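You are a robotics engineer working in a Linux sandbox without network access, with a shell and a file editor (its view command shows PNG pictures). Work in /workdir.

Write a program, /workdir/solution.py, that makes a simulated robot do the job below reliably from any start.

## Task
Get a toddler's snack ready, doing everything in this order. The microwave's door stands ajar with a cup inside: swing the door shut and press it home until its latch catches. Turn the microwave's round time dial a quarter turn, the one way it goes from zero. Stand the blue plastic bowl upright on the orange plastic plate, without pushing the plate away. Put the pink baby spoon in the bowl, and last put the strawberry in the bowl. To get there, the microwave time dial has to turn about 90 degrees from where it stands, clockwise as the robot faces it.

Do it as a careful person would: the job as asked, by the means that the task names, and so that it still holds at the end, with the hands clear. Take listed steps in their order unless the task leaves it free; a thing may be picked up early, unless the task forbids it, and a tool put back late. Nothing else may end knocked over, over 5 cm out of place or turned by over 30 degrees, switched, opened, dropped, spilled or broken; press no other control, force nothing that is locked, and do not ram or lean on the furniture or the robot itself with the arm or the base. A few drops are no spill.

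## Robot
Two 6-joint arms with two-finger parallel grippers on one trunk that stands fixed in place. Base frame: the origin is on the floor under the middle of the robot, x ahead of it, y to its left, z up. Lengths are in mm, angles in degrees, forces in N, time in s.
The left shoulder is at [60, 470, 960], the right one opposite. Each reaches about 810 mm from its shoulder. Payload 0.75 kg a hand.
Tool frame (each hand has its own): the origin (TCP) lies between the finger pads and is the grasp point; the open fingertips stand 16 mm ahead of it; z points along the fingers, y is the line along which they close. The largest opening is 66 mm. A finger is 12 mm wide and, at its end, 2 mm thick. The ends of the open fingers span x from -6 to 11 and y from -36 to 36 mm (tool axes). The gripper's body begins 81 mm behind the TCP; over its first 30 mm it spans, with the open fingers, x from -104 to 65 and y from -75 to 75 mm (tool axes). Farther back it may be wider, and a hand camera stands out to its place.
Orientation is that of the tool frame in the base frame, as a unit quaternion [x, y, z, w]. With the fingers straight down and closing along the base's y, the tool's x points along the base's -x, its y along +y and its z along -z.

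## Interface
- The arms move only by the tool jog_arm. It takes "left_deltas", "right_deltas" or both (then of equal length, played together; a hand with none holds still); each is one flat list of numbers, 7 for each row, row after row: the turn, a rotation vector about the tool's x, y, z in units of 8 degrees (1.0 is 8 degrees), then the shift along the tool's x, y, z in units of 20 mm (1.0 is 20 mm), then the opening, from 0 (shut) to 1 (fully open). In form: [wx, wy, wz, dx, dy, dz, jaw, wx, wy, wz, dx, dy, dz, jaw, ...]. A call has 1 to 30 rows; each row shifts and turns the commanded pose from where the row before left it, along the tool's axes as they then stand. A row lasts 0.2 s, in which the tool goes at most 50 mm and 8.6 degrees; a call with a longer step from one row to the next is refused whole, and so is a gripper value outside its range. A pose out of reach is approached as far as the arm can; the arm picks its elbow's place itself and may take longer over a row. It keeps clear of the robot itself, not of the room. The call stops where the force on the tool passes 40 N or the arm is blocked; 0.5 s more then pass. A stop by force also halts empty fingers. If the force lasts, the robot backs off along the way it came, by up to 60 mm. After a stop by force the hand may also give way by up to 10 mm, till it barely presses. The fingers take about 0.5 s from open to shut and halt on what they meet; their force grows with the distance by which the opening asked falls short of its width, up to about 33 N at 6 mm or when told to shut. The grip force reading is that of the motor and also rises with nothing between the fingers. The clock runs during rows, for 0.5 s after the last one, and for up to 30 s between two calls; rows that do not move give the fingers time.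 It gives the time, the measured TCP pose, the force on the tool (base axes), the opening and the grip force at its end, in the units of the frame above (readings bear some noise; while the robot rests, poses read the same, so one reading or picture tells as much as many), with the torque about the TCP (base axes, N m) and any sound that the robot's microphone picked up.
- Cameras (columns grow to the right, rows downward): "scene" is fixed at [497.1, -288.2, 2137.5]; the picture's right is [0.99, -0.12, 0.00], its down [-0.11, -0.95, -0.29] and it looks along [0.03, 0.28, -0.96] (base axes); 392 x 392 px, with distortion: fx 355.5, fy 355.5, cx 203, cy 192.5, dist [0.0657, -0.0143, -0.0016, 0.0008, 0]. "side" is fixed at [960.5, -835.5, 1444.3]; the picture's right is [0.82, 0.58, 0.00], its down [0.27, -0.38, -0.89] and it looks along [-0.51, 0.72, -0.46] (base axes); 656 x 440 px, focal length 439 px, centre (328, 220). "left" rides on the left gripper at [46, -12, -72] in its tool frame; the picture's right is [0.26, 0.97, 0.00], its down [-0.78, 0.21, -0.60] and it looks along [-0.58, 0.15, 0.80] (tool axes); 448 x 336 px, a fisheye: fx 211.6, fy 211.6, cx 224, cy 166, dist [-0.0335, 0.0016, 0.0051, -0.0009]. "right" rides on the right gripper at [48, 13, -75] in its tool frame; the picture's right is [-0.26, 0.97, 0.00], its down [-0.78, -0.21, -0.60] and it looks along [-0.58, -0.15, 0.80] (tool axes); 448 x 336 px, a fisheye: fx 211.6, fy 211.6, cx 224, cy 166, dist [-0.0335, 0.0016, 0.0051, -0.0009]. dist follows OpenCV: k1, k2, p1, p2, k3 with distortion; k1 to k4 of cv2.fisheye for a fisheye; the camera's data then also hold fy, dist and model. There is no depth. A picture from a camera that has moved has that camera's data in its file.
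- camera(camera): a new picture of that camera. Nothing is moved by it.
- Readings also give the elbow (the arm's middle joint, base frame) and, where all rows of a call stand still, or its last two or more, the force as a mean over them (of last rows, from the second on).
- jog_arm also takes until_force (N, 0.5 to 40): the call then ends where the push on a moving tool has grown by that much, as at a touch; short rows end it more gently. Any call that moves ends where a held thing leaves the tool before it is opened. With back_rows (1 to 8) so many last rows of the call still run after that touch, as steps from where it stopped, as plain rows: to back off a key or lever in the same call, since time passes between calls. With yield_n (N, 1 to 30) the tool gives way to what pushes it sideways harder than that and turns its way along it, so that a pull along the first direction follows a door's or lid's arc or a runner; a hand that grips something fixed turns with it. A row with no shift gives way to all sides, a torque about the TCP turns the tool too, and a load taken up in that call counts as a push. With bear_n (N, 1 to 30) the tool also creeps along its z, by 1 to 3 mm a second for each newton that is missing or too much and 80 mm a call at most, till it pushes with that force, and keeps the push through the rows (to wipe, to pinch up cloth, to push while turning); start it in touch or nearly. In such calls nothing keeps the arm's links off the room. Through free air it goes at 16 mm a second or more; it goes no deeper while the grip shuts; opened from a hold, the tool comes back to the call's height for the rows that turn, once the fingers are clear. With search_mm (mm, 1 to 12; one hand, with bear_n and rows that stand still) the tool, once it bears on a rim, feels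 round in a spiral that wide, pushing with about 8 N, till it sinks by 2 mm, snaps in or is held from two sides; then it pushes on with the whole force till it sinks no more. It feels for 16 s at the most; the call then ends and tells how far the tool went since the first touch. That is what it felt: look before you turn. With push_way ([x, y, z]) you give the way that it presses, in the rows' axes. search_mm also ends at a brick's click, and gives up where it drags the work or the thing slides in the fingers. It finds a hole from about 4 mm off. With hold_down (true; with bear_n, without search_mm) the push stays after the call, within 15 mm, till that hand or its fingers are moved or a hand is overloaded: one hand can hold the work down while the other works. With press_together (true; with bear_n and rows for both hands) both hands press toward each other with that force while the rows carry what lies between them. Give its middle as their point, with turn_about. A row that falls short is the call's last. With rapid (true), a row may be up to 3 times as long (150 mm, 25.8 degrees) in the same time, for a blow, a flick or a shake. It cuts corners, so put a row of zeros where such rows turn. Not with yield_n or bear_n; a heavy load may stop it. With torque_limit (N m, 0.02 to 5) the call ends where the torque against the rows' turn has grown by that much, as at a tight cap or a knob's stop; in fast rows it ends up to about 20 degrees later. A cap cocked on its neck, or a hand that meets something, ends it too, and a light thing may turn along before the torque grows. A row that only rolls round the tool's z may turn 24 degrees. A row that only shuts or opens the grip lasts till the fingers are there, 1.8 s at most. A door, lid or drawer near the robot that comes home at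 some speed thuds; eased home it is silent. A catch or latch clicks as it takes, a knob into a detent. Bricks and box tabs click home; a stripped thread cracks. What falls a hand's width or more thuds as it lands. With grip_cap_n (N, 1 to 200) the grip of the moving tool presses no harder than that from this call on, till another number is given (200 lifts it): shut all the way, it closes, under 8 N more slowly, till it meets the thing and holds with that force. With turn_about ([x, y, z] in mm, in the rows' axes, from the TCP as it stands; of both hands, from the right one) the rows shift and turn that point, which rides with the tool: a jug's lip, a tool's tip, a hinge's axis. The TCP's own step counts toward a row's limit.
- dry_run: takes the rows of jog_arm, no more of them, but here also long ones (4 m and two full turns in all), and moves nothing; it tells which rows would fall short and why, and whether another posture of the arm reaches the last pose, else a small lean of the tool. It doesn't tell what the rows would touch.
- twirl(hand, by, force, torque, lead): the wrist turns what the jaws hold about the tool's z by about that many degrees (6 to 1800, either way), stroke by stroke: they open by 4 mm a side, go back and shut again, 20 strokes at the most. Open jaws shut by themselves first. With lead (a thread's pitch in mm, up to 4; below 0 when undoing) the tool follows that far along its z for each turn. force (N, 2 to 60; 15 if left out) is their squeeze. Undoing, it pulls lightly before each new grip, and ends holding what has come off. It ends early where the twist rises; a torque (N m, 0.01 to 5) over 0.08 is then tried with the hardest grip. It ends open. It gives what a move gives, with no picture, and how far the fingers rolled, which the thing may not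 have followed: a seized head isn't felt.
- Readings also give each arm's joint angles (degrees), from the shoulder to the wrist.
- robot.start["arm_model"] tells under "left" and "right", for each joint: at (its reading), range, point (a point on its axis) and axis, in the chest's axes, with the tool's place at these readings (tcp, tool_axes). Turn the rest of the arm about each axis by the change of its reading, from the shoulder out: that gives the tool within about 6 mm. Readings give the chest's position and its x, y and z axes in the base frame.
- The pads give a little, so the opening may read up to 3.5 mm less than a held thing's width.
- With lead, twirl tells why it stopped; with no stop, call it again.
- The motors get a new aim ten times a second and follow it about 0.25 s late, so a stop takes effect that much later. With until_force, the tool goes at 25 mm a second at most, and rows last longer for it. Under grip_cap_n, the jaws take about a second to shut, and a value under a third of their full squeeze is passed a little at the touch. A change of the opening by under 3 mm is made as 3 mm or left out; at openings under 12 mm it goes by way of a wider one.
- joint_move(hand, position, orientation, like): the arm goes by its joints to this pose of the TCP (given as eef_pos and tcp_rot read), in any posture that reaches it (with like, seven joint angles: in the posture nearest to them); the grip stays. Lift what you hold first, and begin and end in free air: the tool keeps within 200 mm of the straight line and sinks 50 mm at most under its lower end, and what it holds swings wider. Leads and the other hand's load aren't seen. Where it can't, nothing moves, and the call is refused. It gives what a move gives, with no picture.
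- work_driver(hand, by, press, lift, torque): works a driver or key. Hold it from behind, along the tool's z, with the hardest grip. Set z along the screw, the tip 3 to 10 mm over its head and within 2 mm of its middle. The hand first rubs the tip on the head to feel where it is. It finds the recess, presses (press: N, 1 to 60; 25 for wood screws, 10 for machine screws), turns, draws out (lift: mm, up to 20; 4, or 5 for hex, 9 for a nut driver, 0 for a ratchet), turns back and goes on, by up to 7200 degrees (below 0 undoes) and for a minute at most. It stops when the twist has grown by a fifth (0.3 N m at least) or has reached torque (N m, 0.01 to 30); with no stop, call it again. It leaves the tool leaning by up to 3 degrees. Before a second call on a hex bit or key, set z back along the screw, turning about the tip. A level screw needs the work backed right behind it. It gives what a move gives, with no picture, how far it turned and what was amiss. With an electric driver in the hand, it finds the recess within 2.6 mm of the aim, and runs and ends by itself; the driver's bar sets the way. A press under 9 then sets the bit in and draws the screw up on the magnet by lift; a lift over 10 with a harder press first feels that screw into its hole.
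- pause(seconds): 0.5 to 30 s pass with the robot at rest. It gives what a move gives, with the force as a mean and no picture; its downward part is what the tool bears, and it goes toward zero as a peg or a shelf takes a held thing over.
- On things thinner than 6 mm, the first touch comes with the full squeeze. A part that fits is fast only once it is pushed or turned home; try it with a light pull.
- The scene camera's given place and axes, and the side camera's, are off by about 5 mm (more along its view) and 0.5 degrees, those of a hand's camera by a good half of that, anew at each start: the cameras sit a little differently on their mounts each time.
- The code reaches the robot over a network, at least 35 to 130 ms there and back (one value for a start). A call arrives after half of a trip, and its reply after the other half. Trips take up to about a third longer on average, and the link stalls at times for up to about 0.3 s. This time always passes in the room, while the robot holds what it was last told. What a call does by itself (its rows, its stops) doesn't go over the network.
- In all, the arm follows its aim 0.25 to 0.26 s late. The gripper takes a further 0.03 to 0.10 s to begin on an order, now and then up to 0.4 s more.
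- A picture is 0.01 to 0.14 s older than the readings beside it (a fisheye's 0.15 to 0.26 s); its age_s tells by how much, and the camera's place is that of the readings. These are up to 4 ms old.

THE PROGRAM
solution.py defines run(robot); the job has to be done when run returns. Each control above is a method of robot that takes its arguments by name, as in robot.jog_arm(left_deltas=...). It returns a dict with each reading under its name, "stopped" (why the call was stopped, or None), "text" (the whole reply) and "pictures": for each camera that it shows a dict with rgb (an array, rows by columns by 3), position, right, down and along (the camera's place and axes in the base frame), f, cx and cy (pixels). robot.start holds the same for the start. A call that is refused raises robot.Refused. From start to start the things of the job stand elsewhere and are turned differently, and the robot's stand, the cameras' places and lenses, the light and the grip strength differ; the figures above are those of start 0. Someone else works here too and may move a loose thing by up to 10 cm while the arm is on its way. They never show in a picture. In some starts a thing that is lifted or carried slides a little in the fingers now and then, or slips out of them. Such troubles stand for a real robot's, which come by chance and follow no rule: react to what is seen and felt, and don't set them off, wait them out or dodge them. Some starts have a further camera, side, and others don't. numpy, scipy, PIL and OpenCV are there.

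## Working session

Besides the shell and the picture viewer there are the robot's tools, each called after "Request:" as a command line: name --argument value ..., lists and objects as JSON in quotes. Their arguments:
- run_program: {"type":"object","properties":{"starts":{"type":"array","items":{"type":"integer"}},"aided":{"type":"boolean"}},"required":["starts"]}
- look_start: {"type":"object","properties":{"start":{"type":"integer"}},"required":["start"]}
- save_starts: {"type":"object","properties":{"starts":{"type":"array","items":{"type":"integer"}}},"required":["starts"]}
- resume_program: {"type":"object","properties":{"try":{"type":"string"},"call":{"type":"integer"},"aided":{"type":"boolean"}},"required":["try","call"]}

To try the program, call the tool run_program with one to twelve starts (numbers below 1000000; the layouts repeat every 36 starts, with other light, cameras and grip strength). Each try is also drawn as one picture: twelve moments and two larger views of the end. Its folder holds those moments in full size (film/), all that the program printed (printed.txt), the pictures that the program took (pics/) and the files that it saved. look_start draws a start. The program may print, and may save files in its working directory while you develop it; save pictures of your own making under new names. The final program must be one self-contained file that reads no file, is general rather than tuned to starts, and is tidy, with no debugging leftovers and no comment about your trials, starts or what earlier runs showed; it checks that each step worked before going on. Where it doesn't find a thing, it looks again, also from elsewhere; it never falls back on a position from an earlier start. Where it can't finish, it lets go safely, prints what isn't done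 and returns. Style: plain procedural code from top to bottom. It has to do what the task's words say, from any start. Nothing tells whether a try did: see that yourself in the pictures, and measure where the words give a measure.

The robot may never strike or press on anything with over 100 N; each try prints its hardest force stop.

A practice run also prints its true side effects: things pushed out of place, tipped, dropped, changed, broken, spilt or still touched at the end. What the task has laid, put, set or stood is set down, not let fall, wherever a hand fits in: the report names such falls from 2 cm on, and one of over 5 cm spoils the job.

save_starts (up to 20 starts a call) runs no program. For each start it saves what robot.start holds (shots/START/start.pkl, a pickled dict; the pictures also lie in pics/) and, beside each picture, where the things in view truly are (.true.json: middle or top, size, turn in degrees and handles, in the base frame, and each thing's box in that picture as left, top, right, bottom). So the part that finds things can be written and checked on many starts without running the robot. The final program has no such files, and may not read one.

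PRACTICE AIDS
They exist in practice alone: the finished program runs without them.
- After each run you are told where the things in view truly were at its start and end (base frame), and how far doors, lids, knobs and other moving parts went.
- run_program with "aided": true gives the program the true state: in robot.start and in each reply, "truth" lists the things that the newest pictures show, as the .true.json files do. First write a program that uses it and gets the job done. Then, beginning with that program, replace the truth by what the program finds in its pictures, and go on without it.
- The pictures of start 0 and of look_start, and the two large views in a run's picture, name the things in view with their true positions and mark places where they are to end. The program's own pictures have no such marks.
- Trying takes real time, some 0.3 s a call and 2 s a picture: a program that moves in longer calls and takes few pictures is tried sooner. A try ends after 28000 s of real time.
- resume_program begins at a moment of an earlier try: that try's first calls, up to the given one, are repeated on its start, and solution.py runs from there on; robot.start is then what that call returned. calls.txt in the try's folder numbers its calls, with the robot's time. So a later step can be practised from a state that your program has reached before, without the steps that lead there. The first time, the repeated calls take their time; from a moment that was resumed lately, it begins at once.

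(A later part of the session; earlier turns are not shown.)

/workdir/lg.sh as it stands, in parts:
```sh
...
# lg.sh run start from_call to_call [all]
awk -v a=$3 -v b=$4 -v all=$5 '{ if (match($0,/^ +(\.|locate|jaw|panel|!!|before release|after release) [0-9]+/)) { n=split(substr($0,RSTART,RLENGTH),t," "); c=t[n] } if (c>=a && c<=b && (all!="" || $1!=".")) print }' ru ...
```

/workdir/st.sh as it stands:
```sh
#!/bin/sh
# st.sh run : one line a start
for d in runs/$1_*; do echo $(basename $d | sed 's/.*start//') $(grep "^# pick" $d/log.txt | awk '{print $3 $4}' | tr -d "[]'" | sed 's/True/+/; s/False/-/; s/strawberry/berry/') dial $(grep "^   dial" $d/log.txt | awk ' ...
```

Request:
run_program --starts '[113546,119092,132957,138503,144049,169006,177325,188417,196736,199509,202282,166233]'

```text
start 113546: the program ran to its end; ended at 473 s after 365 calls; force stops 0; side effects: none; picture: runs/016_start113546/film.png
truly, at the start (base frame, mm): microwave door middle [667.0, 506.0, 1067.0], turned to 30.0 degrees (shut 0.0, open 88.0); microwave time dial middle [748.0, 250.0, 1033.0], turned to 0.0 degrees (shut 0.0, open 240.0); plastic bowl middle [682.0, -135.0, 938.0], turned -75.0 degrees; plastic plate middle [607.0, 92.0, 926.0], turned 169.0 degrees; baby spoon middle [607.0, -304.0, 919.0], turned 149.0 degrees; plastic bowl top [682.0, -135.0, 920.0], turned -75.0 degrees; strawberry middle [590.0, 230.0, 931.0], turned -90.0 degrees; corner cupboard middle door middle [547.0, 929.0, 1112.0], turned to 0.0 degrees (shut 0.0, open 100.0)
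truly, at the end (base frame, mm): microwave door middle [767.0, 484.0, 1067.0], turned to 0.0 degrees (shut 0.0, open 88.0); microwave time dial middle [748.0, 250.0, 1033.0], turned to 90.1 degrees (shut 0.0, open 240.0); plastic bowl middle [605.0, 93.0, 944.0], turned -33.0 degrees; plastic plate middle [610.0, 91.0, 926.0], turned 169.0 degrees; baby spoon middle [575.0, 101.0, 959.0], turned -104.0 degrees; plastic bowl top [605.0, 93.0, 926.0], turned -33.0 degrees; strawberry middle [631.0, 87.0, 948.0], turned -74.0 degrees
truly, parts that move: microwave door turns from 0 (shut) to 88 (open) degrees: 30 at the start, 0 to 30 on the way, 0 at the end; microwave time dial turns from 0 (shut) to 240 (open) degrees: 0 at the start, 0 to 90.1 on the way, 90.1 at the end; corner cupboard middle door turns from 0 (shut) to 100 (open) degrees: 0 at the start, 0 to 0 on the way, 0 at the end; microwave 3 minute key slides from 0 (shut) to 2 (open) mm: -0 at the start, -0 to -0 on the way, -0 at the end; microwave 6 minute key slides from 0 (shut) to 2 (open) mm: -0 at the start, -0 to -0 on the way, -0 at the end; microwave 2 minute key slides from 0 (shut) to 2 (open) mm: -0 at the start, -0 to -0 on the way, -0 at the end; microwave 5 minute key slides from 0 (shut) to 2 (open) mm: -0 at the start, -0 to -0 on the way, -0 at the end; microwave 1 minute key slides from 0 (shut) to 2 (open) mm: -0 at the start, -0 to -0 on the way, -0 at the end
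The snack is ready.

start 119092: the program ran to its end; ended at 365 s after 259 calls; force stops 7, the hardest at 46 N; side effects: none; picture: runs/016_start119092/film.png
truly, at the start (base frame, mm): microwave door middle [667.0, 506.0, 1067.0], turned to 30.0 degrees (shut 0.0, open 88.0); microwave time dial middle [748.0, 250.0, 1033.0], turned to 0.0 degrees (shut 0.0, open 240.0); plastic bowl middle [555.0, -230.0, 938.0], turned -86.0 degrees; plastic plate middle [607.0, 72.0, 926.0], turned 151.0 degrees; baby spoon middle [532.0, -384.0, 919.0], turned -14.0 degrees; plastic bowl top [555.0, -230.0, 920.0], turned -86.0 degrees; strawberry middle [590.0, 230.0, 931.0], turned -90.0 degrees; corner cupboard middle door middle [547.0, 929.0, 1112.0], turned to 0.0 degrees (shut 0.0, open 100.0)
truly, at the end (base frame, mm): microwave door middle [767.0, 484.0, 1067.0], turned to 0.0 degrees (shut 0.0, open 88.0); microwave time dial middle [748.0, 250.0, 1033.0], turned to 89.9 degrees (shut 0.0, open 240.0); plastic bowl middle [587.0, 79.0, 944.0], turned -105.0 degrees; plastic plate middle [608.0, 72.0, 926.0], turned 151.0 degrees; baby spoon middle [555.0, 68.0, 959.0], turned -86.0 degrees; plastic bowl top [587.0, 79.0, 926.0], turned -105.0 degrees; strawberry middle [609.0, 89.0, 944.0], turned -93.0 degrees
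truly, parts that move: microwave door turns from 0 (shut) to 88 (open) degrees: 30 at the start, 0 to 30 on the way, 0 at the end; microwave time dial turns from 0 (shut) to 240 (open) degrees: 0 at the start, 0 to 89.9 on the way, 89.9 at the end; corner cupboard middle door turns from 0 (shut) to 100 (open) degrees: 0 at the start, 0 to 0 on the way, 0 at the end; microwave 3 minute key slides from 0 (shut) to 2 (open) mm: -0 at the start, -0 to -0 on the way, -0 at the end; microwave 6 minute key slides from 0 (shut) to 2 (open) mm: -0 at the start, -0 to -0 on the way, -0 at the end; microwave 2 minute key slides from 0 (shut) to 2 (open) mm: -0 at the start, -0 to -0 on the way, -0 at the end; microwave 5 minute key slides from 0 (shut) to 2 (open) mm: -0 at the start, -0 to -0 on the way, -0 at the end; microwave 4 minute key slides from 0 (shut) to 2 (open) mm: -0 at the start, -0 to -0 on the way, -0 at the end
The snack is ready.

start 132957: the program ran to its end; ended at 399 s after 300 calls; force stops 0; side effects: none; picture: runs/016_start132957/film.png
truly, at the start (base frame, mm): microwave door middle [617.0, 556.0, 1067.0], turned to 30.0 degrees (shut 0.0, open 88.0); microwave time dial middle [698.0, 300.0, 1033.0], turned to 0.0 degrees (shut 0.0, open 240.0); plastic bowl middle [554.0, -83.0, 938.0], turned 90.0 degrees; plastic plate middle [580.0, 96.0, 926.0], turned -90.0 degrees; baby spoon middle [565.0, -323.0, 919.0], turned 78.0 degrees; plastic bowl top [554.0, -83.0, 920.0], turned 90.0 degrees; strawberry middle [540.0, 280.0, 931.0], turned -90.0 degrees; corner cupboard middle door middle [497.0, 979.0, 1112.0], turned to 0.0 degrees (shut 0.0, open 100.0)
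truly, at the end (base frame, mm): microwave door middle [717.0, 534.0, 1067.0], turned to 0.0 degrees (shut 0.0, open 88.0); microwave time dial middle [698.0, 300.0, 1033.0], turned to 89.5 degrees (shut 0.0, open 240.0); plastic bowl middle [575.0, 93.0, 944.0], turned 126.0 degrees; plastic plate middle [580.0, 96.0, 926.0], turned -90.0 degrees; baby spoon middle [543.0, 97.0, 958.0], turned -106.0 degrees; plastic bowl top [575.0, 93.0, 926.0], turned 126.0 degrees; strawberry middle [571.0, 112.0, 942.0], turned -111.0 degrees
truly, parts that move: microwave door turns from 0 (shut) to 88 (open) degrees: 30 at the start, 0 to 30 on the way, 0 at the end; microwave time dial turns from 0 (shut) to 240 (open) degrees: 0 at the start, 0 to 89.5 on the way, 89.5 at the end; corner cupboard middle door turns from 0 (shut) to 100 (open) degrees: 0 at the start, 0 to 0 on the way, 0 at the end; microwave 3 minute key slides from 0 (shut) to 2 (open) mm: -0 at the start, -0 to -0 on the way, -0 at the end; microwave 6 minute key slides from 0 (shut) to 2 (open) mm: -0 at the start, -0 to -0 on the way, -0 at the end; microwave 2 minute key slides from 0 (shut) to 2 (open) mm: -0 at the start, -0 to -0 on the way, -0 at the end; microwave 5 minute key slides from 0 (shut) to 2 (open) mm: -0 at the start, -0 to -0 on the way, -0 at the end; microwave 1 minute key slides from 0 (shut) to 2 (open) mm: -0 at the start, -0 to -0 on the way, -0 at the end
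The snack is ready.

start 138503: the program ran to its end; ended at 383 s after 284 calls; force stops 0; side effects: none; picture: runs/016_start138503/film.png
truly, at the start (base frame, mm): microwave door middle [617.0, 556.0, 1067.0], turned to 30.0 degrees (shut 0.0, open 88.0); microwave time dial middle [698.0, 300.0, 1033.0], turned to 0.0 degrees (shut 0.0, open 240.0); plastic bowl middle [615.0, -84.0, 938.0], turned 74.0 degrees; plastic plate middle [596.0, 116.0, 926.0], turned -9.0 degrees; baby spoon middle [551.0, -285.0, 919.0], turned -23.0 degrees; plastic bowl top [615.0, -84.0, 920.0], turned 74.0 degrees; strawberry middle [540.0, 280.0, 931.0], turned -90.0 degrees; corner cupboard middle door middle [497.0, 979.0, 1112.0], turned to 0.0 degrees (shut 0.0, open 100.0)
truly, at the end (base frame, mm): microwave door middle [717.0, 534.0, 1067.0], turned to 0.0 degrees (shut 0.0, open 88.0); microwave time dial middle [698.0, 300.0, 1033.0], turned to 91.0 degrees (shut 0.0, open 240.0); plastic bowl middle [579.0, 122.0, 944.0], turned 99.0 degrees; plastic plate middle [596.0, 116.0, 926.0], turned -9.0 degrees; baby spoon middle [551.0, 135.0, 958.0], turned -125.0 degrees; plastic bowl top [579.0, 122.0, 926.0], turned 99.0 degrees; strawberry middle [577.0, 137.0, 942.0], turned -103.0 degrees
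truly, parts that move: microwave door turns from 0 (shut) to 88 (open) degrees: 30 at the start, 0 to 30 on the way, 0 at the end; microwave time dial turns from 0 (shut) to 240 (open) degrees: 0 at the start, 0 to 91 on the way, 91 at the end; corner cupboard middle door turns from 0 (shut) to 100 (open) degrees: 0 at the start, 0 to 0 on the way, 0 at the end; microwave start key slides from 0 (shut) to 2 (open) mm: -0 at the start, -0 to -0 on the way, -0 at the end; microwave 3 minute key slides from 0 (shut) to 2 (open) mm: -0 at the start, -0 to -0 on the way, -0 at the end; microwave 6 minute key slides from 0 (shut) to 2 (open) mm: -0 at the start, -0 to -0 on the way, -0 at the end; microwave 2 minute key slides from 0 (shut) to 2 (open) mm: -0 at the start, -0 to -0 on the way, -0 at the end; microwave 5 minute key slides from 0 (shut) to 2 (open) mm: -0 at the start, -0 to -0 on the way, -0 at the end
The snack is ready.

start 144049: the program ran to its end; ended at 258 s after 184 calls; force stops 0; side effects: none; picture: runs/016_start144049/film.png
truly, at the start (base frame, mm): microwave door middle [667.0, 506.0, 1067.0], turned to 30.0 degrees (shut 0.0, open 88.0); microwave time dial middle [748.0, 250.0, 1033.0], turned to 0.0 degrees (shut 0.0, open 240.0); plastic bowl middle [728.0, -158.0, 938.0], turned 123.0 degrees; plastic plate middle [590.0, 50.0, 926.0], turned -80.0 degrees; baby spoon middle [583.0, -333.0, 919.0], turned -105.0 degrees; plastic bowl top [728.0, -158.0, 920.0], turned 123.0 degrees; strawberry middle [590.0, 230.0, 931.0], turned -90.0 degrees; corner cupboard middle door middle [547.0, 929.0, 1112.0], turned to 0.0 degrees (shut 0.0, open 100.0)
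truly, at the end (base frame, mm): microwave door middle [767.0, 484.0, 1067.0], turned to 0.0 degrees (shut 0.0, open 88.0); microwave time dial middle [748.0, 250.0, 1033.0], turned to 89.1 degrees (shut 0.0, open 240.0); plastic bowl middle [580.0, 48.0, 944.0], turned 140.0 degrees; plastic plate middle [588.0, 50.0, 926.0], turned -79.0 degrees; baby spoon middle [553.0, 23.0, 960.0], turned -39.0 degrees; plastic bowl top [580.0, 48.0, 926.0], turned 140.0 degrees; strawberry middle [592.0, 70.0, 946.0], turned -63.0 degrees
truly, parts that move: microwave door turns from 0 (shut) to 88 (open) degrees: 30 at the start, 0 to 30 on the way, 0 at the end; microwave time dial turns from 0 (shut) to 240 (open) degrees: 0 at the start, 0 to 89.1 on the way, 89.1 at the end; corner cupboard middle door turns from 0 (shut) to 100 (open) degrees: 0 at the start, 0 to 0 on the way, 0 at the end; microwave 3 minute key slides from 0 (shut) to 2 (open) mm: -0 at the start, -0 to -0 on the way, -0 at the end; microwave 6 minute key slides from 0 (shut) to 2 (open) mm: -0 at the start, -0 to -0 on the way, -0 at the end; microwave 2 minute key slides from 0 (shut) to 2 (open) mm: -0 at the start, -0 to -0 on the way, -0 at the end; microwave 5 minute key slides from 0 (shut) to 2 (open) mm: -0 at the start, -0 to -0 on the way, -0 at the end; microwave 1 minute key slides from 0 (shut) to 2 (open) mm: -0 at the start, -0 to -0 on the way, -0 at the end
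The snack is ready.

start 169006: the program ran to its end; ended at 380 s after 283 calls; force stops 0; side effects: none; picture: runs/016_start169006/film.png
truly, at the start (base frame, mm): microwave door middle [617.0, 556.0, 1067.0], turned to 30.0 degrees (shut 0.0, open 88.0); microwave time dial middle [698.0, 300.0, 1033.0], turned to 0.0 degrees (shut 0.0, open 240.0); plastic bowl middle [686.0, -141.0, 938.0], turned 30.0 degrees; plastic plate middle [609.0, 64.0, 926.0], turned -178.0 degrees; baby spoon middle [620.0, -360.0, 919.0], turned -140.0 degrees; plastic bowl top [686.0, -141.0, 920.0], turned 30.0 degrees; strawberry middle [540.0, 280.0, 931.0], turned -90.0 degrees; corner cupboard middle door middle [497.0, 979.0, 1112.0], turned to 0.0 degrees (shut 0.0, open 100.0)
truly, at the end (base frame, mm): microwave door middle [717.0, 534.0, 1067.0], turned to 0.0 degrees (shut 0.0, open 88.0); microwave time dial middle [698.0, 300.0, 1033.0], turned to 88.3 degrees (shut 0.0, open 240.0); plastic bowl middle [604.0, 63.0, 944.0], turned 69.0 degrees; plastic plate middle [609.0, 64.0, 926.0], turned -178.0 degrees; baby spoon middle [573.0, 57.0, 959.0], turned -83.0 degrees; plastic bowl top [604.0, 63.0, 926.0], turned 69.0 degrees; strawberry middle [631.0, 65.0, 947.0], turned -14.0 degrees
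truly, parts that move: microwave door turns from 0 (shut) to 88 (open) degrees: 30 at the start, 0 to 30 on the way, 0 at the end; microwave time dial turns from 0 (shut) to 240 (open) degrees: 0 at the start, 0 to 88.3 on the way, 88.3 at the end; corner cupboard middle door turns from 0 (shut) to 100 (open) degrees: 0 at the start, 0 to 0 on the way, 0 at the end; microwave 3 minute key slides from 0 (shut) to 2 (open) mm: -0 at the start, -0 to -0 on the way, -0 at the end; microwave 6 minute key slides from 0 (shut) to 2 (open) mm: -0 at the start, -0 to -0 on the way, -0 at the end; microwave 2 minute key slides from 0 (shut) to 2 (open) mm: -0 at the start, -0 to -0 on the way, -0 at the end; microwave 5 minute key slides from 0 (shut) to 2 (open) mm: -0 at the start, -0 to -0 on the way, -0 at the end; microwave 1 minute key slides from 0 (shut) to 2 (open) mm: -0 at the start, -0 to -0 on the way, -0 at the end
The snack is ready.

start 177325: the program ran to its end; ended at 382 s after 283 calls; force stops 0; side effects: none; picture: runs/016_start177325/film.png
truly, at the start (base frame, mm): microwave door middle [617.0, 556.0, 1067.0], turned to 30.0 degrees (shut 0.0, open 88.0); microwave time dial middle [698.0, 300.0, 1033.0], turned to 0.0 degrees (shut 0.0, open 240.0); plastic bowl middle [585.0, -102.0, 938.0], turned 81.0 degrees; plastic plate middle [589.0, 110.0, 926.0], turned 167.0 degrees; baby spoon middle [519.0, -371.0, 919.0], turned -159.0 degrees; plastic bowl top [585.0, -102.0, 920.0], turned 81.0 degrees; strawberry middle [540.0, 280.0, 931.0], turned -90.0 degrees; corner cupboard middle door middle [497.0, 979.0, 1112.0], turned to 0.0 degrees (shut 0.0, open 100.0)
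truly, at the end (base frame, mm): microwave door middle [717.0, 534.0, 1067.0], turned to 0.0 degrees (shut 0.0, open 88.0); microwave time dial middle [698.0, 300.0, 1033.0], turned to 91.3 degrees (shut 0.0, open 240.0); plastic bowl middle [585.0, 109.0, 944.0], turned 109.0 degrees; plastic plate middle [589.0, 110.0, 926.0], turned 167.0 degrees; baby spoon middle [556.0, 121.0, 958.0], turned -124.0 degrees; plastic bowl top [585.0, 109.0, 926.0], turned 109.0 degrees; strawberry middle [574.0, 130.0, 944.0], turned -138.0 degrees
truly, parts that move: microwave door turns from 0 (shut) to 88 (open) degrees: 30 at the start, 0 to 30 on the way, 0 at the end; microwave time dial turns from 0 (shut) to 240 (open) degrees: 0 at the start, 0 to 91.3 on the way, 91.3 at the end; corner cupboard middle door turns from 0 (shut) to 100 (open) degrees: 0 at the start, 0 to 0 on the way, 0 at the end; microwave 3 minute key slides from 0 (shut) to 2 (open) mm: -0 at the start, -0 to -0 on the way, -0 at the end; microwave 6 minute key slides from 0 (shut) to 2 (open) mm: -0 at the start, -0 to -0 on the way, -0 at the end; microwave 2 minute key slides from 0 (shut) to 2 (open) mm: -0 at the start, -0 to -0 on the way, -0 at the end; microwave 5 minute key slides from 0 (shut) to 2 (open) mm: -0 at the start, -0 to -0 on the way, -0 at the end; microwave 1 minute key slides from 0 (shut) to 2 (open) mm: -0 at the start, -0 to -0 on the way, -0 at the end
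The snack is ready.

start 188417: the program ran to its end; ended at 465 s after 349 calls; force stops 0; side effects: none; picture: runs/016_start188417/film.png
truly, at the start (base frame, mm): microwave door middle [667.0, 506.0, 1067.0], turned to 30.0 degrees (shut 0.0, open 88.0); microwave time dial middle [748.0, 250.0, 1033.0], turned to 0.0 degrees (shut 0.0, open 240.0); plastic bowl middle [653.0, -112.0, 938.0], turned -2.0 degrees; plastic plate middle [607.0, 80.0, 926.0], turned -65.0 degrees; baby spoon middle [715.0, -348.0, 919.0], turned -178.0 degrees; plastic bowl top [653.0, -112.0, 920.0], turned -2.0 degrees; strawberry middle [590.0, 230.0, 931.0], turned -90.0 degrees; corner cupboard middle door middle [547.0, 929.0, 1112.0], turned to 0.0 degrees (shut 0.0, open 100.0)
truly, at the end (base frame, mm): microwave door middle [767.0, 484.0, 1067.0], turned to 0.0 degrees (shut 0.0, open 88.0); microwave time dial middle [748.0, 250.0, 1033.0], turned to 89.0 degrees (shut 0.0, open 240.0); plastic bowl middle [591.0, 83.0, 944.0], turned 7.0 degrees; plastic plate middle [607.0, 80.0, 926.0], turned -66.0 degrees; baby spoon middle [566.0, 100.0, 958.0], turned -136.0 degrees; plastic bowl top [591.0, 83.0, 926.0], turned 7.0 degrees; strawberry middle [599.0, 99.0, 942.0], turned -89.0 degrees
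truly, parts that move: microwave door turns from 0 (shut) to 88 (open) degrees: 30 at the start, 0 to 30 on the way, 0 at the end; microwave time dial turns from 0 (shut) to 240 (open) degrees: 0 at the start, 0 to 89 on the way, 89 at the end; corner cupboard middle door turns from 0 (shut) to 100 (open) degrees: 0 at the start, 0 to 0 on the way, 0 at the end; microwave 6 minute key slides from 0 (shut) to 2 (open) mm: -0 at the start, -0 to -0 on the way, -0 at the end; microwave 2 minute key slides from 0 (shut) to 2 (open) mm: -0 at the start, -0 to -0 on the way, -0 at the end; microwave start key slides from 0 (shut) to 2 (open) mm: -0 at the start, -0 to -0 on the way, -0 at the end; microwave stop key slides from 0 (shut) to 2 (open) mm: -0 at the start, -0 to -0 on the way, -0 at the end; microwave 1 minute key slides from 0 (shut) to 2 (open) mm: -0 at the start, -0 to -0 on the way, -0 at the end
The snack is ready.

start 196736: the program ran to its end; ended at 326 s after 245 calls; force stops 0; side effects: none; picture: runs/016_start196736/film.png
truly, at the start (base frame, mm): microwave door middle [617.0, 556.0, 1067.0], turned to 30.0 degrees (shut 0.0, open 88.0); microwave time dial middle [698.0, 300.0, 1033.0], turned to 0.0 degrees (shut 0.0, open 240.0); plastic bowl middle [495.0, -78.0, 938.0], turned 92.0 degrees; plastic plate middle [563.0, 107.0, 926.0], turned -86.0 degrees; baby spoon middle [518.0, -249.0, 919.0], turned 116.0 degrees; plastic bowl top [495.0, -78.0, 920.0], turned 92.0 degrees; strawberry middle [540.0, 280.0, 931.0], turned -90.0 degrees; corner cupboard middle door middle [497.0, 979.0, 1112.0], turned to 0.0 degrees (shut 0.0, open 100.0)
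truly, at the end (base frame, mm): microwave door middle [717.0, 534.0, 1067.0], turned to 0.0 degrees (shut 0.0, open 88.0); microwave time dial middle [698.0, 300.0, 1033.0], turned to 89.1 degrees (shut 0.0, open 240.0); plastic bowl middle [560.0, 116.0, 944.0], turned 105.0 degrees; plastic plate middle [563.0, 107.0, 926.0], turned -86.0 degrees; baby spoon middle [537.0, 140.0, 958.0], turned -121.0 degrees; plastic bowl top [560.0, 116.0, 926.0], turned 105.0 degrees; strawberry middle [544.0, 112.0, 942.0], turned -120.0 degrees
truly, parts that move: microwave door turns from 0 (shut) to 88 (open) degrees: 30 at the start, 0 to 30 on the way, 0 at the end; microwave time dial turns from 0 (shut) to 240 (open) degrees: 0 at the start, 0 to 89.1 on the way, 89.1 at the end; corner cupboard middle door turns from 0 (shut) to 100 (open) degrees: 0 at the start, 0 to 0 on the way, 0 at the end; microwave 3 minute key slides from 0 (shut) to 2 (open) mm: -0 at the start, -0 to -0 on the way, -0 at the end; microwave 6 minute key slides from 0 (shut) to 2 (open) mm: -0 at the start, -0 to -0 on the way, -0 at the end; microwave 2 minute key slides from 0 (shut) to 2 (open) mm: -0 at the start, -0 to -0 on the way, -0 at the end; microwave 5 minute key slides from 0 (shut) to 2 (open) mm: -0 at the start, -0 to -0 on the way, -0 at the end; microwave 1 minute key slides from 0 (shut) to 2 (open) mm: -0 at the start, -0 to -0 on the way, -0 at the end
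The snack is ready.

start 199509: the program ran to its end; ended at 422 s after 292 calls; force stops 0; side effects: none; picture: runs/016_start199509/film.png
truly, at the start (base frame, mm): microwave door middle [617.0, 556.0, 1067.0], turned to 30.0 degrees (shut 0.0, open 88.0); microwave time dial middle [698.0, 300.0, 1033.0], turned to 0.0 degrees (shut 0.0, open 240.0); plastic bowl middle [535.0, -142.0, 938.0], turned -110.0 degrees; plastic plate middle [557.0, 101.0, 926.0], turned 16.0 degrees; baby spoon middle [564.0, -354.0, 919.0], turned 32.0 degrees; plastic bowl top [535.0, -142.0, 920.0], turned -110.0 degrees; strawberry middle [540.0, 280.0, 931.0], turned -90.0 degrees; corner cupboard middle door middle [497.0, 979.0, 1112.0], turned to 0.0 degrees (shut 0.0, open 100.0)
truly, at the end (base frame, mm): microwave door middle [717.0, 534.0, 1067.0], turned to 0.0 degrees (shut 0.0, open 88.0); microwave time dial middle [698.0, 300.0, 1033.0], turned to 93.0 degrees (shut 0.0, open 240.0); plastic bowl middle [555.0, 113.0, 944.0], turned -95.0 degrees; plastic plate middle [557.0, 101.0, 926.0], turned 15.0 degrees; baby spoon middle [530.0, 131.0, 958.0], turned -124.0 degrees; plastic bowl top [555.0, 113.0, 926.0], turned -95.0 degrees; strawberry middle [538.0, 103.0, 942.0], turned -129.0 degrees
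truly, parts that move: microwave door turns from 0 (shut) to 88 (open) degrees: 30 at the start, 0 to 30 on the way, 0 at the end; microwave time dial turns from 0 (shut) to 240 (open) degrees: 0 at the start, 0 to 93 on the way, 93 at the end; corner cupboard middle door turns from 0 (shut) to 100 (open) degrees: 0 at the start, 0 to 0 on the way, 0 at the end; microwave 3 minute key slides from 0 (shut) to 2 (open) mm: -0 at the start, -0 to -0 on the way, -0 at the end; microwave 6 minute key slides from 0 (shut) to 2 (open) mm: -0 at the start, -0 to -0 on the way, -0 at the end; microwave 2 minute key slides from 0 (shut) to 2 (open) mm: -0 at the start, -0 to -0 on the way, -0 at the end; microwave 5 minute key slides from 0 (shut) to 2 (open) mm: -0 at the start, -0 to -0 on the way, -0 at the end; microwave 1 minute key slides from 0 (shut) to 2 (open) mm: -0 at the start, -0 to -0 on the way, -0 at the end
The snack is ready.

start 202282: the program ran to its end; ended at 407 s after 300 calls; force stops 7, the hardest at 40 N; side effects: none; picture: runs/016_start202282/film.png
truly, at the start (base frame, mm): microwave door middle [667.0, 506.0, 1067.0], turned to 30.0 degrees (shut 0.0, open 88.0); microwave time dial middle [748.0, 250.0, 1033.0], turned to 0.0 degrees (shut 0.0, open 240.0); plastic bowl middle [672.0, -123.0, 938.0], turned -80.0 degrees; plastic plate middle [635.0, 83.0, 926.0], turned -6.0 degrees; baby spoon middle [668.0, -328.0, 919.0], turned -133.0 degrees; plastic bowl top [672.0, -123.0, 920.0], turned -80.0 degrees; strawberry middle [590.0, 230.0, 931.0], turned -90.0 degrees; corner cupboard middle door middle [547.0, 929.0, 1112.0], turned to 0.0 degrees (shut 0.0, open 100.0)
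truly, at the end (base frame, mm): microwave door middle [767.0, 484.0, 1067.0], turned to 0.0 degrees (shut 0.0, open 88.0); microwave time dial middle [748.0, 250.0, 1033.0], turned to 90.6 degrees (shut 0.0, open 240.0); plastic bowl middle [633.0, 81.0, 944.0], turned -80.0 degrees; plastic plate middle [635.0, 83.0, 926.0], turned -6.0 degrees; baby spoon middle [609.0, 102.0, 958.0], turned -123.0 degrees; plastic bowl top [633.0, 81.0, 926.0], turned -80.0 degrees; strawberry middle [661.0, 66.0, 947.0], turned -107.0 degrees
truly, parts that move: microwave door turns from 0 (shut) to 88 (open) degrees: 30 at the start, 0 to 30 on the way, 0 at the end; microwave time dial turns from 0 (shut) to 240 (open) degrees: 0 at the start, 0 to 90.6 on the way, 90.6 at the end; corner cupboard middle door turns from 0 (shut) to 100 (open) degrees: 0 at the start, 0 to 0 on the way, 0 at the end; microwave 3 minute key slides from 0 (shut) to 2 (open) mm: -0 at the start, -0 to -0 on the way, -0 at the end; microwave 6 minute key slides from 0 (shut) to 2 (open) mm: -0 at the start, -0 to -0 on the way, -0 at the end; microwave 2 minute key slides from 0 (shut) to 2 (open) mm: -0 at the start, -0 to -0 on the way, -0 at the end; microwave 5 minute key slides from 0 (shut) to 2 (open) mm: -0 at the start, -0 to -0 on the way, -0 at the end; microwave 1 minute key slides from 0 (shut) to 2 (open) mm: -0 at the start, -0 to -0 on the way, -0 at the end
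The snack is ready.

start 166233: the program ran to its end; ended at 277 s after 200 calls; force stops 0; side effects: none; picture: runs/016_start166233/film.png
truly, at the start (base frame, mm): microwave door middle [617.0, 556.0, 1067.0], turned to 30.0 degrees (shut 0.0, open 88.0); microwave time dial middle [698.0, 300.0, 1033.0], turned to 0.0 degrees (shut 0.0, open 240.0); plastic bowl middle [570.0, -100.0, 938.0], turned -90.0 degrees; plastic plate middle [545.0, 97.0, 926.0], turned -106.0 degrees; baby spoon middle [537.0, -364.0, 919.0], turned -101.0 degrees; plastic bowl top [570.0, -100.0, 920.0], turned -90.0 degrees; strawberry middle [540.0, 280.0, 931.0], turned -90.0 degrees; corner cupboard middle door middle [497.0, 979.0, 1112.0], turned to 0.0 degrees (shut 0.0, open 100.0)
truly, at the end (base frame, mm): microwave door middle [717.0, 534.0, 1067.0], turned to 0.0 degrees (shut 0.0, open 88.0); microwave time dial middle [698.0, 300.0, 1033.0], turned to 90.2 degrees (shut 0.0, open 240.0); plastic bowl middle [547.0, 78.0, 944.0], turned -113.0 degrees; plastic plate middle [546.0, 93.0, 926.0], turned -108.0 degrees; baby spoon middle [529.0, 54.0, 958.0], turned -43.0 degrees; plastic bowl top [547.0, 78.0, 926.0], turned -113.0 degrees; strawberry middle [523.0, 97.0, 943.0], turned -112.0 degrees
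truly, parts that move: microwave door turns from 0 (shut) to 88 (open) degrees: 30 at the start, 0 to 30 on the way, 0 at the end; microwave time dial turns from 0 (shut) to 240 (open) degrees: 0 at the start, 0 to 90.2 on the way, 90.2 at the end; corner cupboard middle door turns from 0 (shut) to 100 (open) degrees: 0 at the start, 0 to 0 on the way, 0 at the end; microwave 3 minute key slides from 0 (shut) to 2 (open) mm: -0 at the start, -0 to -0 on the way, -0 at the end; microwave 6 minute key slides from 0 (shut) to 2 (open) mm: -0 at the start, -0 to -0 on the way, -0 at the end; microwave 2 minute key slides from 0 (shut) to 2 (open) mm: -0 at the start, -0 to -0 on the way, -0 at the end; microwave 5 minute key slides from 0 (shut) to 2 (open) mm: -0 at the start, -0 to -0 on the way, -0 at the end; microwave 1 minute key slides from 0 (shut) to 2 (open) mm: -0 at the start, -0 to -0 on the way, -0 at the end
The snack is ready.
```

```bash
cd /workdir; ./st.sh 016; for d in runs/01[46]_*; do echo $(basename $d) $(grep "plan_put bowl" $d/log.txt | grep goal | tail -1 | sed -e 's/array//g; s/  */ /g; s/.*thing.,//') $(grep "^# served" $d/log.txt | tail -1 | awk '{print "off", $5}'); done; cat p1.py
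```

```text
113546 bowl+ bowl+ spoon- spoon+ spoon+ spoon+ berry+ dial 0 90 door -0.3 none 250 stops off 6
119092 bowl+ bowl+ spoon+ berry+ dial 0 88 door 2.0 -0.3 none stops 13 24 25 27 28 29 51 off 24
132957 bowl+ bowl+ spoon+ spoon+ berry+ dial -1 89 door -0.4 none stops off 8
138503 bowl+ bowl+ spoon+ spoon+ berry+ dial 0 88 door -0.3 none stops off 22
144049 bowl+ spoon+ berry+ dial 0 88 door -0.4 none stops off 13
166233 bowl+ spoon+ berry+ dial 0 90 door -0.3 none stops off 18
169006 bowl+ bowl+ spoon+ spoon+ berry+ dial 0 86 door -0.5 none 170 stops off 9
177325 bowl+ bowl+ spoon+ spoon+ berry+ dial 1 88 door -0.5 none stops off 10
188417 bowl+ bowl+ spoon+ spoon+ spoon+ berry+ dial -1 90 door -0.4 none 231 284 287 stops off 19
196736 bowl+ spoon+ spoon+ berry+ dial -1 88 door -0.1 none stops off 13
199509 bowl+ bowl+ spoon+ spoon+ berry+ dial 0 91 door -0.2 none stops off 14
202282 bowl+ bowl+ spoon+ spoon+ berry+ dial 1 89 door 2.2 -0.7 none stops 15 28 30 31 33 34 35 off 4
014_start108059 ([ 0. , -0.2, 10.2]), ([ 7., -0., 0.]), 'goal', 552) off 11
014_start13579 ([-0.1, -0.1, 10.2]), ([ 4.9, -4.9, 0. ]), 'goal', 548) off 21
014_start180135 ([ 0. , -0.2, 10.2]), ([ 7., -0., 0.]), 'goal', 553) off 18
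014_start18440 ([-0.2, 0. , 10.2]), ([ 0., -7., 0.]), 'goal', 554) off 21
014_start280000 ([0., 0., 7.]), ([0., 0., 0.]), 'goal', 545) off 11
014_start32446 ([ 0. , -0.2, 10.2]), ([ 7., -0., 0.]), 'goal', 540) off 4
014_start432071 ([0., 0., 7.]), ([0., 0., 0.]), 'goal', 549) off 5
014_start54016 ([ 0.1, -0.2, 10.2]), ([ 6.8, 1.8, -0. ]), 'goal', 540) off 10
014_start720000 ([0., 0., 7.]), ([0., 0., 0.]), 'goal', 534) off 9
014_start7601 ([-0.2, 0. , 10.2]), ([ 0., -7., 0.]), 'goal', 531) off 19
014_start80010 ([ 0.1, -0.2, 10.2]), ([ 6.8, 1.8, -0. ]), 'goal', 554) off 4
014_start900003 ([ 0.1, -0.2, 10.2]), ([ 6.8, 1.8, -0. ]), 'goal', 539) off 12
016_start113546 ([0., 0., 7.]), ([0., 0., 0.]), 'goal', 520) off 6
016_start119092 ([0., 0., 7.]), ([0., 0., 0.]), 'goal', 541) off 24
016_start132957 ([0., 0., 7.]), ([0., 0., 0.]), 'goal', 503) off 8
016_start138503 ([-0.2, 0.1, 10.2]), ([-3.5, -6.1, 0. ]), 'goal', 519) off 22
016_start144049 ([-0.8, 0. , 13.3]), ([ 0., -14., 0.]), 'goal', 560) off 13
016_start166233 ([ 0. , -7.8, 13.3]), ([14., -0., 0.]), 'goal', 555) off 18
016_start169006 ([0., 0., 7.]), ([ 0., 0., -0.]), 'goal', 530) off 9
016_start177325 ([0., 0., 7.]), ([0., 0., 0.]), 'goal', 502) off 10
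016_start188417 ([0., 0., 7.]), ([0., 0., 0.]), 'goal', 529) off 19
016_start196736 ([0., 0., 7.]), ([0., 0., 0.]), 'goal', 542) off 13
016_start199509 ([0., 0., 7.]), ([0., 0., 0.]), 'goal', 537) off 14
016_start202282 ([0., 0., 7.]), ([ 0., 0., -0.]), 'goal', 539) off 4
import pickle,json,glob,os,time,sys
import numpy as np
from clean import *
np.set_printoptions(precision=0,suppress=True,linewidth=200)
N={'plastic bowl':'bowl','plastic plate':'plate','baby spoon':'spoon','strawberry':'strawberry'}
def ax(R): return f't{np.degrees(np.arccos(-R[2, 2])):.0f}/{heading(R[:, 2]):.0f}'
def layout(n):
    T={}
    for f in glob.glob(f'shots/{n}/pics/*.true.json'):
        for t in json.load(open(f))['things']:
            if 'centre' in t: T[t['name']]=t
    place.clear(); state.update(counter=915,dial=np.array(T['microwave time dial']['centre'])+[7,0,0])
    for k,v in N.items(): place[v]=(np.array([*T[k]['centre'][:2],915.]),rot(0,0,T[k]['yaw']+90))
    state.update(tried=[],reading={h+k:v for h in HANDS for k,v in (('_tcp_rot',[0,1,0,0]),('_eef_pos',SHOULDER[h]+[215,0,200]))})
def simulate():
    out=''
    for name in('bowl','spoon','strawberry'):
        out+=' | '
        for k in range(4):
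            pl=plan_pick(name)
            if not pl: out+='NONE'; break
            hand,hold,(p,R)=pl
            w=plan_put(hand,name,hold)
            out+=f"{hand[0]} x{hold[0][0]:.0f} {ax(hold[1])} {ax(R)} d{np.linalg.norm(wrist(hand,p,R)):.0f}>{ax(w[0][1])} d{np.linalg.norm(wrist(hand,*w[0])):.0f} "+('' if w[2] else f'RELAY{w[1][0][:2]} ')
            out+=f' z{w[1][0][2]-place["bowl"][0][2]:.0f}' if name=='strawberry' and w[2] else ''
            c,Q=w[1]; T=rot(0,0,heading(Q[:,0]))
            if name=='spoon' and w[2]: note(name,place['bowl'][0]+T@[-30,0,33],T@rot(0,28,0))
            else: note(name,c,T)
            if w[2]: break
    return out
if __name__=='__main__':
  for n in [int(a) for a in sys.argv[1:]] or sorted(int(x) for x in os.listdir('shots')):
    if not os.path.exists(f'shots/{n}/start.pkl'): continue
    layout(n); t=time.time(); print(n,simulate(),round(time.time()-t,1))
```

```bash
cd /workdir; for s in 012_start85 012_start102 012_start104; do echo == $s; awk '/# pick \[.bowl/{n++; buf=""} {buf=buf"\n"$0} /^# served 1/{print buf; exit}' runs/$s/log.txt | sed -e 's/array//g; s/  */ /g; s/\[ /[/g; s/ J \[.*\] d / d /; s/ F \[.*\] w/ w/; s/ z\[[^]]*\]//g' | grep -v "fixed\|area\|reach\|genexpr\|travel" | cut -c1-175; done
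```

```text
== 012_start85

# pick ['bowl'] True call 86 t 127.2
 plan_put bowl (([598. , -4.1, 947.9]), 'tilt 49 toward 28', 'thing', ([0. , -7.8, 13.3]), ([14., -0., 0.]), 'goal', 569)
 . 87 carry r [687.1 -156.9 973.9] err [1.7 -1.7 2.2] w 4.4 d 554 b [0.4 0.1]
 . 88 carry r [647.5 -108.7 976.6] err [0.2 0.9 -0.3] w 4.1 d 548 b [0.6 0.3]
 . 89 carry r [609.3 -64.8 981.7] err [0. -0.8 -0.4] w 4.1 d 547 b [0.5 0.2]
 . 90 carry r [570.2 -17.7 989.6] err [-1.1 0.7 2.3] w 4.1 d 550 b [0.5 -0.4]
 locate 92 bowl hand held (([561.9, 38.4, 976. ]), 90, ([3. , 5.2, 0. ])) Tbowl=[573.0, 21.0, 989.0] yaw 132.0 tilt 10 0.0
 hold bowl 4.1 [-50.9 -8.9 27. ] [5. -3. -0.6] 
 locate 92 plate hand (([581.1, 63.1, 921.3]), 0, ([1.3, 1.2, 0. ])) Tplate=[590.0, 50.0, 926.0] yaw -80.0 tilt 0 0.1
 plan_put bowl (([590. , -0.6, 948.4]), 'tilt 47 toward 34', 'thing', ([0. , -7.8, 13.3]), ([14., -0., 0.]), 'goal', 571)
 . 93 carry r [574. -10.3 973.6] err [-0.8 0.4 -0.3] w 4.1 d 561 b [-0.1 -0.3]
 locate 95 bowl hand held (([566.2, 44.1, 959.7]), 90, ([0., 0., 0.])) Tbowl=[576.0, 29.0, 976.0] yaw 133.0 tilt 13 0.0
 hold bowl 4.1 [-50.3 -8.8 26.8] [0. -0. 0.5] 
 locate 95 plate hand (([580.4, 61.1, 922.9]), 0, ([-0.1, 0.2, 0. ])) Tplate=[590.0, 50.0, 926.0] yaw -80.0 tilt 0 0.1
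 plan_put bowl (([589.2, -1.9, 950. ]), 'tilt 47 toward 34', 'thing', ([0. , -7.8, 13.3]), ([14., -0., 0.]), 'goal', 570)
 . 96 carry r [575.2 -10.9 980.1] err [0.8 0.3 -1.7] w 4.1 d 563 b [-0.1 -0.2]
 . 97 carry r [588.8 -1.1 969.3] err [-0.4 0.8 -0.7] w 4.1 d 576 b [0.2 0.2]
 . 101 creep r [589.8 -2.7 965.7] err [0.2 0.1 0.8] w 4.1 d 575 b [-0.4 -0.2]
 . 102 creep r [588.3 -2.5 954.7] err [-1.1 -0.2 -4.8] w 4.1 d 571 b [-0.4 -0.8]
 . 103 creep r [589.2 -1.1 953.9] err [0. 0.8 -0.2] w 4.1 d 571 b [-0.4 -0.8]
 . 104 touch_down r [588.9 -0.9 949.1] err [-0.3 0.2 -1.7] w 4.1 d 570 b [-0.3 -0.8]
 . 105 touch_down r [589.2 -0.8 947.2] err [0.1 0.3 1. ] w 4.1 d 569 b [-0.3 -0.4]
 . 106 touch_down r [590.6 0.9 946. ] err [1.4 2. 1.8] w 4.1 d 569 b [-0.3 -0. ]
 . 107 touch_down r [589.1 -0.4 946.3] err [-0. 0.7 3.4] w 4.1 d 568 b [-0.5 0.1]
 before release 108 Tbowl=[589.0, 37.0, 951.0] yaw 134.0 tilt 14 Tplate=[590.0, 50.0, 926.0] yaw -80.0 tilt 0
 jaw 109 26 w 26.2 grip 0.0
 . 110 creep r [585.6 -4.7 946.9] err [1. -0.2 -5.2] w 25.8 d 567 b [0.1 0.3]
 . 111 creep r [579.9 -7.6 950.9] err [-1.7 -1.2 -5.6] w 26.2 d 563 b [0. -0.5]
 . 112 creep r [577.8 -8.8 956. ] err [-1. -0.5 -5.1] w 26.2 d 563 b [0.4 -0.5]
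 . 113 creep r [577.5 -9.8 969.2] err [1.6 0.5 3.7] w 26.2 d 561 b [0.4 0.1]
 . 114 creep r [573.7 -12.2 970.8] err [0.7 -0. 0.7] w 26.2 d 558 b [0.4 0.1]
 after release 115 Tbowl=[584.0, 31.0, 944.0] yaw 134.0 tilt 0 Tplate=[590.0, 45.0, 926.0] yaw -84.0 tilt 0
# served 1 off 17 shift [11.5 13.2 -3.7] counter 920 call 120 t 164.7
== 012_start102

# pick ['bowl'] True call 92 t 142.0
 plan_put bowl (([548. , -109.5, 943.7]), 'tilt 28 toward 30', 'thing', ([-0.2, -0.1, 10.2]), ([3.5, -6.1, 0. ]), 'goal', 536)
 . 93 carry r [503.9 -241.8 974.5] err [1.8 -3.3 0.4] w 3.3 d 468 b [0.5 0.2]
 . 94 carry r [512. -197.8 981.8] err [0.1 0.8 0.3] w 3.3 d 491 b [0.4 0.1]
 . 95 carry r [522. -159.8 988. ] err [0.2 -1. 1.3] w 3.3 d 514 b [0.4 0.3]
 . 96 carry r [532. -119.3 992. ] err [0.3 -0.5 -0.3] w 3.3 d 537 b [0.4 0.3]
 locate 98 bowl hand held (([575.2, -84.4, 970.4]), 30, ([1.5, 5.4, 0. ])) Tbowl=[571.0, -87.0, 998.0] yaw 114.0 tilt 12 0.1
 hold bowl 3.3 [-52.5 0. 27.5] [4.3 3.6 -9.5] 
 locate 98 plate hand (([593.1, -84.7, 912.1]), -2, ([-0.5, 0.3, 0. ])) Tplate=[594.0, -84.0, 926.0] yaw -80.0 tilt 0 0.1
 plan_put bowl (([553.8, -124. , 943.2]), 'tilt 24 toward 47', 'thing', ([-0.1, -0.1, 10.2]), ([4.9, -4.9, 0. ]), 'goal', 546)
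 . 99 carry r [545.2 -128.6 974.5] err [-1.6 3.1 0.3] w 3.3 d 547 b [0.2 -0.1]
 locate 101 bowl hand held (([586.3, -89.6, 956.1]), 45, ([2.8, 0.8, 0. ])) Tbowl=[583.0, -96.0, 977.0] yaw 120.0 tilt 7 0.1
 hold bowl 3.3 [-55.7 0. 24.1] [2.5 -1.5 -1.5] 
 locate 101 plate hand (([593.3, -84.4, 912.2]), -2, ([-0.3, 0.2, 0. ])) Tplate=[594.0, -84.0, 926.0] yaw -80.0 tilt 0 0.1
 plan_put bowl (([552.1, -125.7, 939.5]), 'tilt 26 toward 52', 'thing', ([-0.1, -0.1, 10.2]), ([4.9, -4.9, 0. ]), 'goal', 539)
 . 102 carry r [546.4 -131.2 981.8] err [0.1 0.5 0.4] w 3.3 d 552 b [0.4 0.3]
 . 103 carry r [551. -125.8 960.1] err [-1.1 -0.1 0.6] w 3.3 d 546 b [0.4 0.6]
 . 105 creep r [551.8 -126.4 951.8] err [-0.1 -0.9 -1.6] w 3.3 d 542 b [0.4 -0. ]
 . 106 creep r [552.3 -126.5 948.7] err [0.2 -0.9 0.3] w 3.3 d 541 b [0.4 -0.3]
 . 107 creep r [552.3 -126.5 944.5] err [0.3 -0.8 1. ] w 3.3 d 540 b [0.1 -0.3]
 . 108 touch_down r [553.1 -126. 943.3] err [0.8 0.5 1.8] w 3.3 d 540 b [0.1 -0.1]
 . 109 touch_down r [553.2 -126. 943.2] err [0.9 0.5 2.9] w 3.3 d 540 b [0.1 -0.1]
 before release 110 Tbowl=[589.0, -92.0, 948.0] yaw 119.0 tilt 9 Tplate=[594.0, -84.0, 926.0] yaw -80.0 tilt 0
 jaw 111 26 w 26.4 grip 0.0
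 . 112 creep r [549.5 -128. 945.5] err [-1.2 0.7 -3.3] w 26.4 d 541 b [0.1 -0.1]
 . 113 creep r [549.3 -129.2 956.8] err [-0.1 1.2 2.5] w 26.4 d 540 b [0.4 -0. ]
 . 114 creep r [548.1 -132.4 958.5] err [-0. -0.4 -1.3] w 26.4 d 540 b [0.4 -0. ]
 . 115 creep r [548. -132.8 966.4] err [1.2 0.8 1.1] w 26.4 d 541 b [0.6 0.4]
 . 116 creep r [546.2 -134.8 971.7] err [0.7 0.5 0.8] w 26.4 d 541 b [0.6 0.4]
 after release 117 Tbowl=[587.0, -93.0, 944.0] yaw 120.0 tilt 0 Tplate=[594.0, -84.0, 926.0] yaw -80.0 tilt 0
# served 1 off 13 shift [-1.3 -4.7 4.5] counter 912 call 122 t 178.8
== 012_start104

# pick ['bowl'] True call 74 t 119.4
 plan_put bowl (([521.4, 127.9, 946.8]), 'tilt 21 toward -30', 'thing', ([0., 0., 7.]), ([0., 0., 0.]), 'goal', 533)
 . 75 carry l [473.3 -0. 971.8] err [-0.2 0.4 1. ] w 3.9 d 551 b [0.2 -1.1]
 . 76 carry l [486.3 43.5 981.7] err [1. -1.3 0.8] w 3.9 d 547 b [0.6 -0.1]
 . 77 carry l [497.4 90.3 988.4] err [0.2 0.4 -0.3] w 3.9 d 541 b [0.7 -0.1]
 . 78 carry l [509.6 134.4 998.6] err [0.6 -0.7 1.1] w 3.9 d 539 b [0.4 -0.5]
 locate 80 bowl hand held (([549.8, 102.6, 973.2]), -30, ([1. , 0.6, 0. ])) Tbowl=[547.0, 102.0, 1001.0] yaw 98.0 tilt 3 0.0
 hold bowl 3.9 [-51.9 -0. 27.7] [0.5 1.1 9.1] 
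 locate 80 plate hand (([566.2, 110.7, 912.1]), -26, ([-0.6, -0.2, 0. ])) Tplate=[563.0, 107.0, 926.0] yaw -86.0 tilt 0 0.1
 plan_put bowl (([521.3, 136.6, 946.9]), 'tilt 20 toward -19', 'thing', ([0., 0., 7.]), ([0., 0., 0.]), 'goal', 535)
 . 81 carry l [512.4 140.7 977.4] err [-0.8 1.2 -1.3] w 3.9 d 540 b [0.5 0.2]
 locate 83 bowl hand held (([559.5, 113. , 949.4]), -30, ([0.7, -1.6, 0. ])) Tbowl=[554.0, 113.0, 973.0] yaw 108.0 tilt 1 0.1
 hold bowl 3.9 [-54.1 -0. 26.2] [1.4 -1.1 -0. ] 
 locate 83 plate hand (([566.3, 110.4, 912.8]), -26, ([0. , 0.5, 0. ])) Tplate=[563.0, 107.0, 926.0] yaw -86.0 tilt 0 0.1
 plan_put bowl (([519.4, 137.5, 946.1]), 'tilt 21 toward -16', 'thing', ([0., 0., 7.]), ([0., 0., 0.]), 'goal', 529)
 . 84 carry l [514.3 137.6 986.1] err [1.8 -2. 2.2] w 3.9 d 544 b [0.5 0.7]
 . 85 carry l [518.6 139.6 963.4] err [-0.8 2.1 -2.7] w 3.9 d 535 b [0.3 -0.1]
 . 87 creep l [518.9 137.7 958.5] err [-1.3 -0.1 -2.8] w 3.9 d 534 b [0.4 -0.4]
 . 88 creep l [519.4 137.3 957. ] err [-0.4 -0.3 1.3] w 3.9 d 533 b [0.4 -0.3]
 . 89 creep l [519.2 137.9 950.1] err [-0.2 0.5 0.1] w 3.9 d 531 b [0.3 -0.2]
 . 90 touch_down l [519. 137.7 947.7] err [-0.2 -0.2 0.6] w 3.9 d 530 b [0.3 -0.2]
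 . 91 touch_down l [520.2 137. 946.6] err [1. -0.9 1.8] w 3.9 d 529 b [0.3 -0. ]
 . 92 touch_down l [520.3 136.9 945.4] err [1.1 -1. 1.8] w 3.5 d 529 b [0.3 -0. ]
 . 93 touch_down l [520.3 136.7 945.2] err [1.1 -1.2 2.8] w 3.5 d 528 b [0.3 0.3]
 . 94 touch_down l [519.8 136.9 944.9] err [0.6 -1. 2.7] w 3.5 d 528 b [0.3 0.1]
 before release 95 Tbowl=[561.0, 112.0, 947.0] yaw 107.0 tilt 6 Tplate=[564.0, 106.0, 926.0] yaw -86.0 tilt 0
 jaw 96 26 w 25.7 grip 0.0
 . 97 creep l [513.2 141.6 939.9] err [-0.6 1.5 -5. ] w 25.7 d 528 b [0.3 0.1]
 . 98 creep l [513.1 140.8 954.4] err [1. 0.3 3.9] w 25.7 d 529 b [0.4 0.2]
 . 99 creep l [510.5 140.3 955.1] err [-0.1 -0.7 -1.1] w 25.7 d 529 b [0.4 0.2]
 . 100 creep l [507.9 141.7 959.3] err [-1.1 0.3 -2.7] w 25.7 d 530 b [0.5 -0.3]
 . 101 creep l [507.4 142.2 966.9] err [-0.1 0.4 -0.8] w 25.7 d 532 b [0.7 0. ]
 after release 102 Tbowl=[558.0, 114.0, 944.0] yaw 108.0 tilt 0 Tplate=[564.0, 106.0, 926.0] yaw -86.0 tilt 0
# served 1 off 12 shift [10.4 -2.6 -14.1] counter 912 call 107 t 158.5
```

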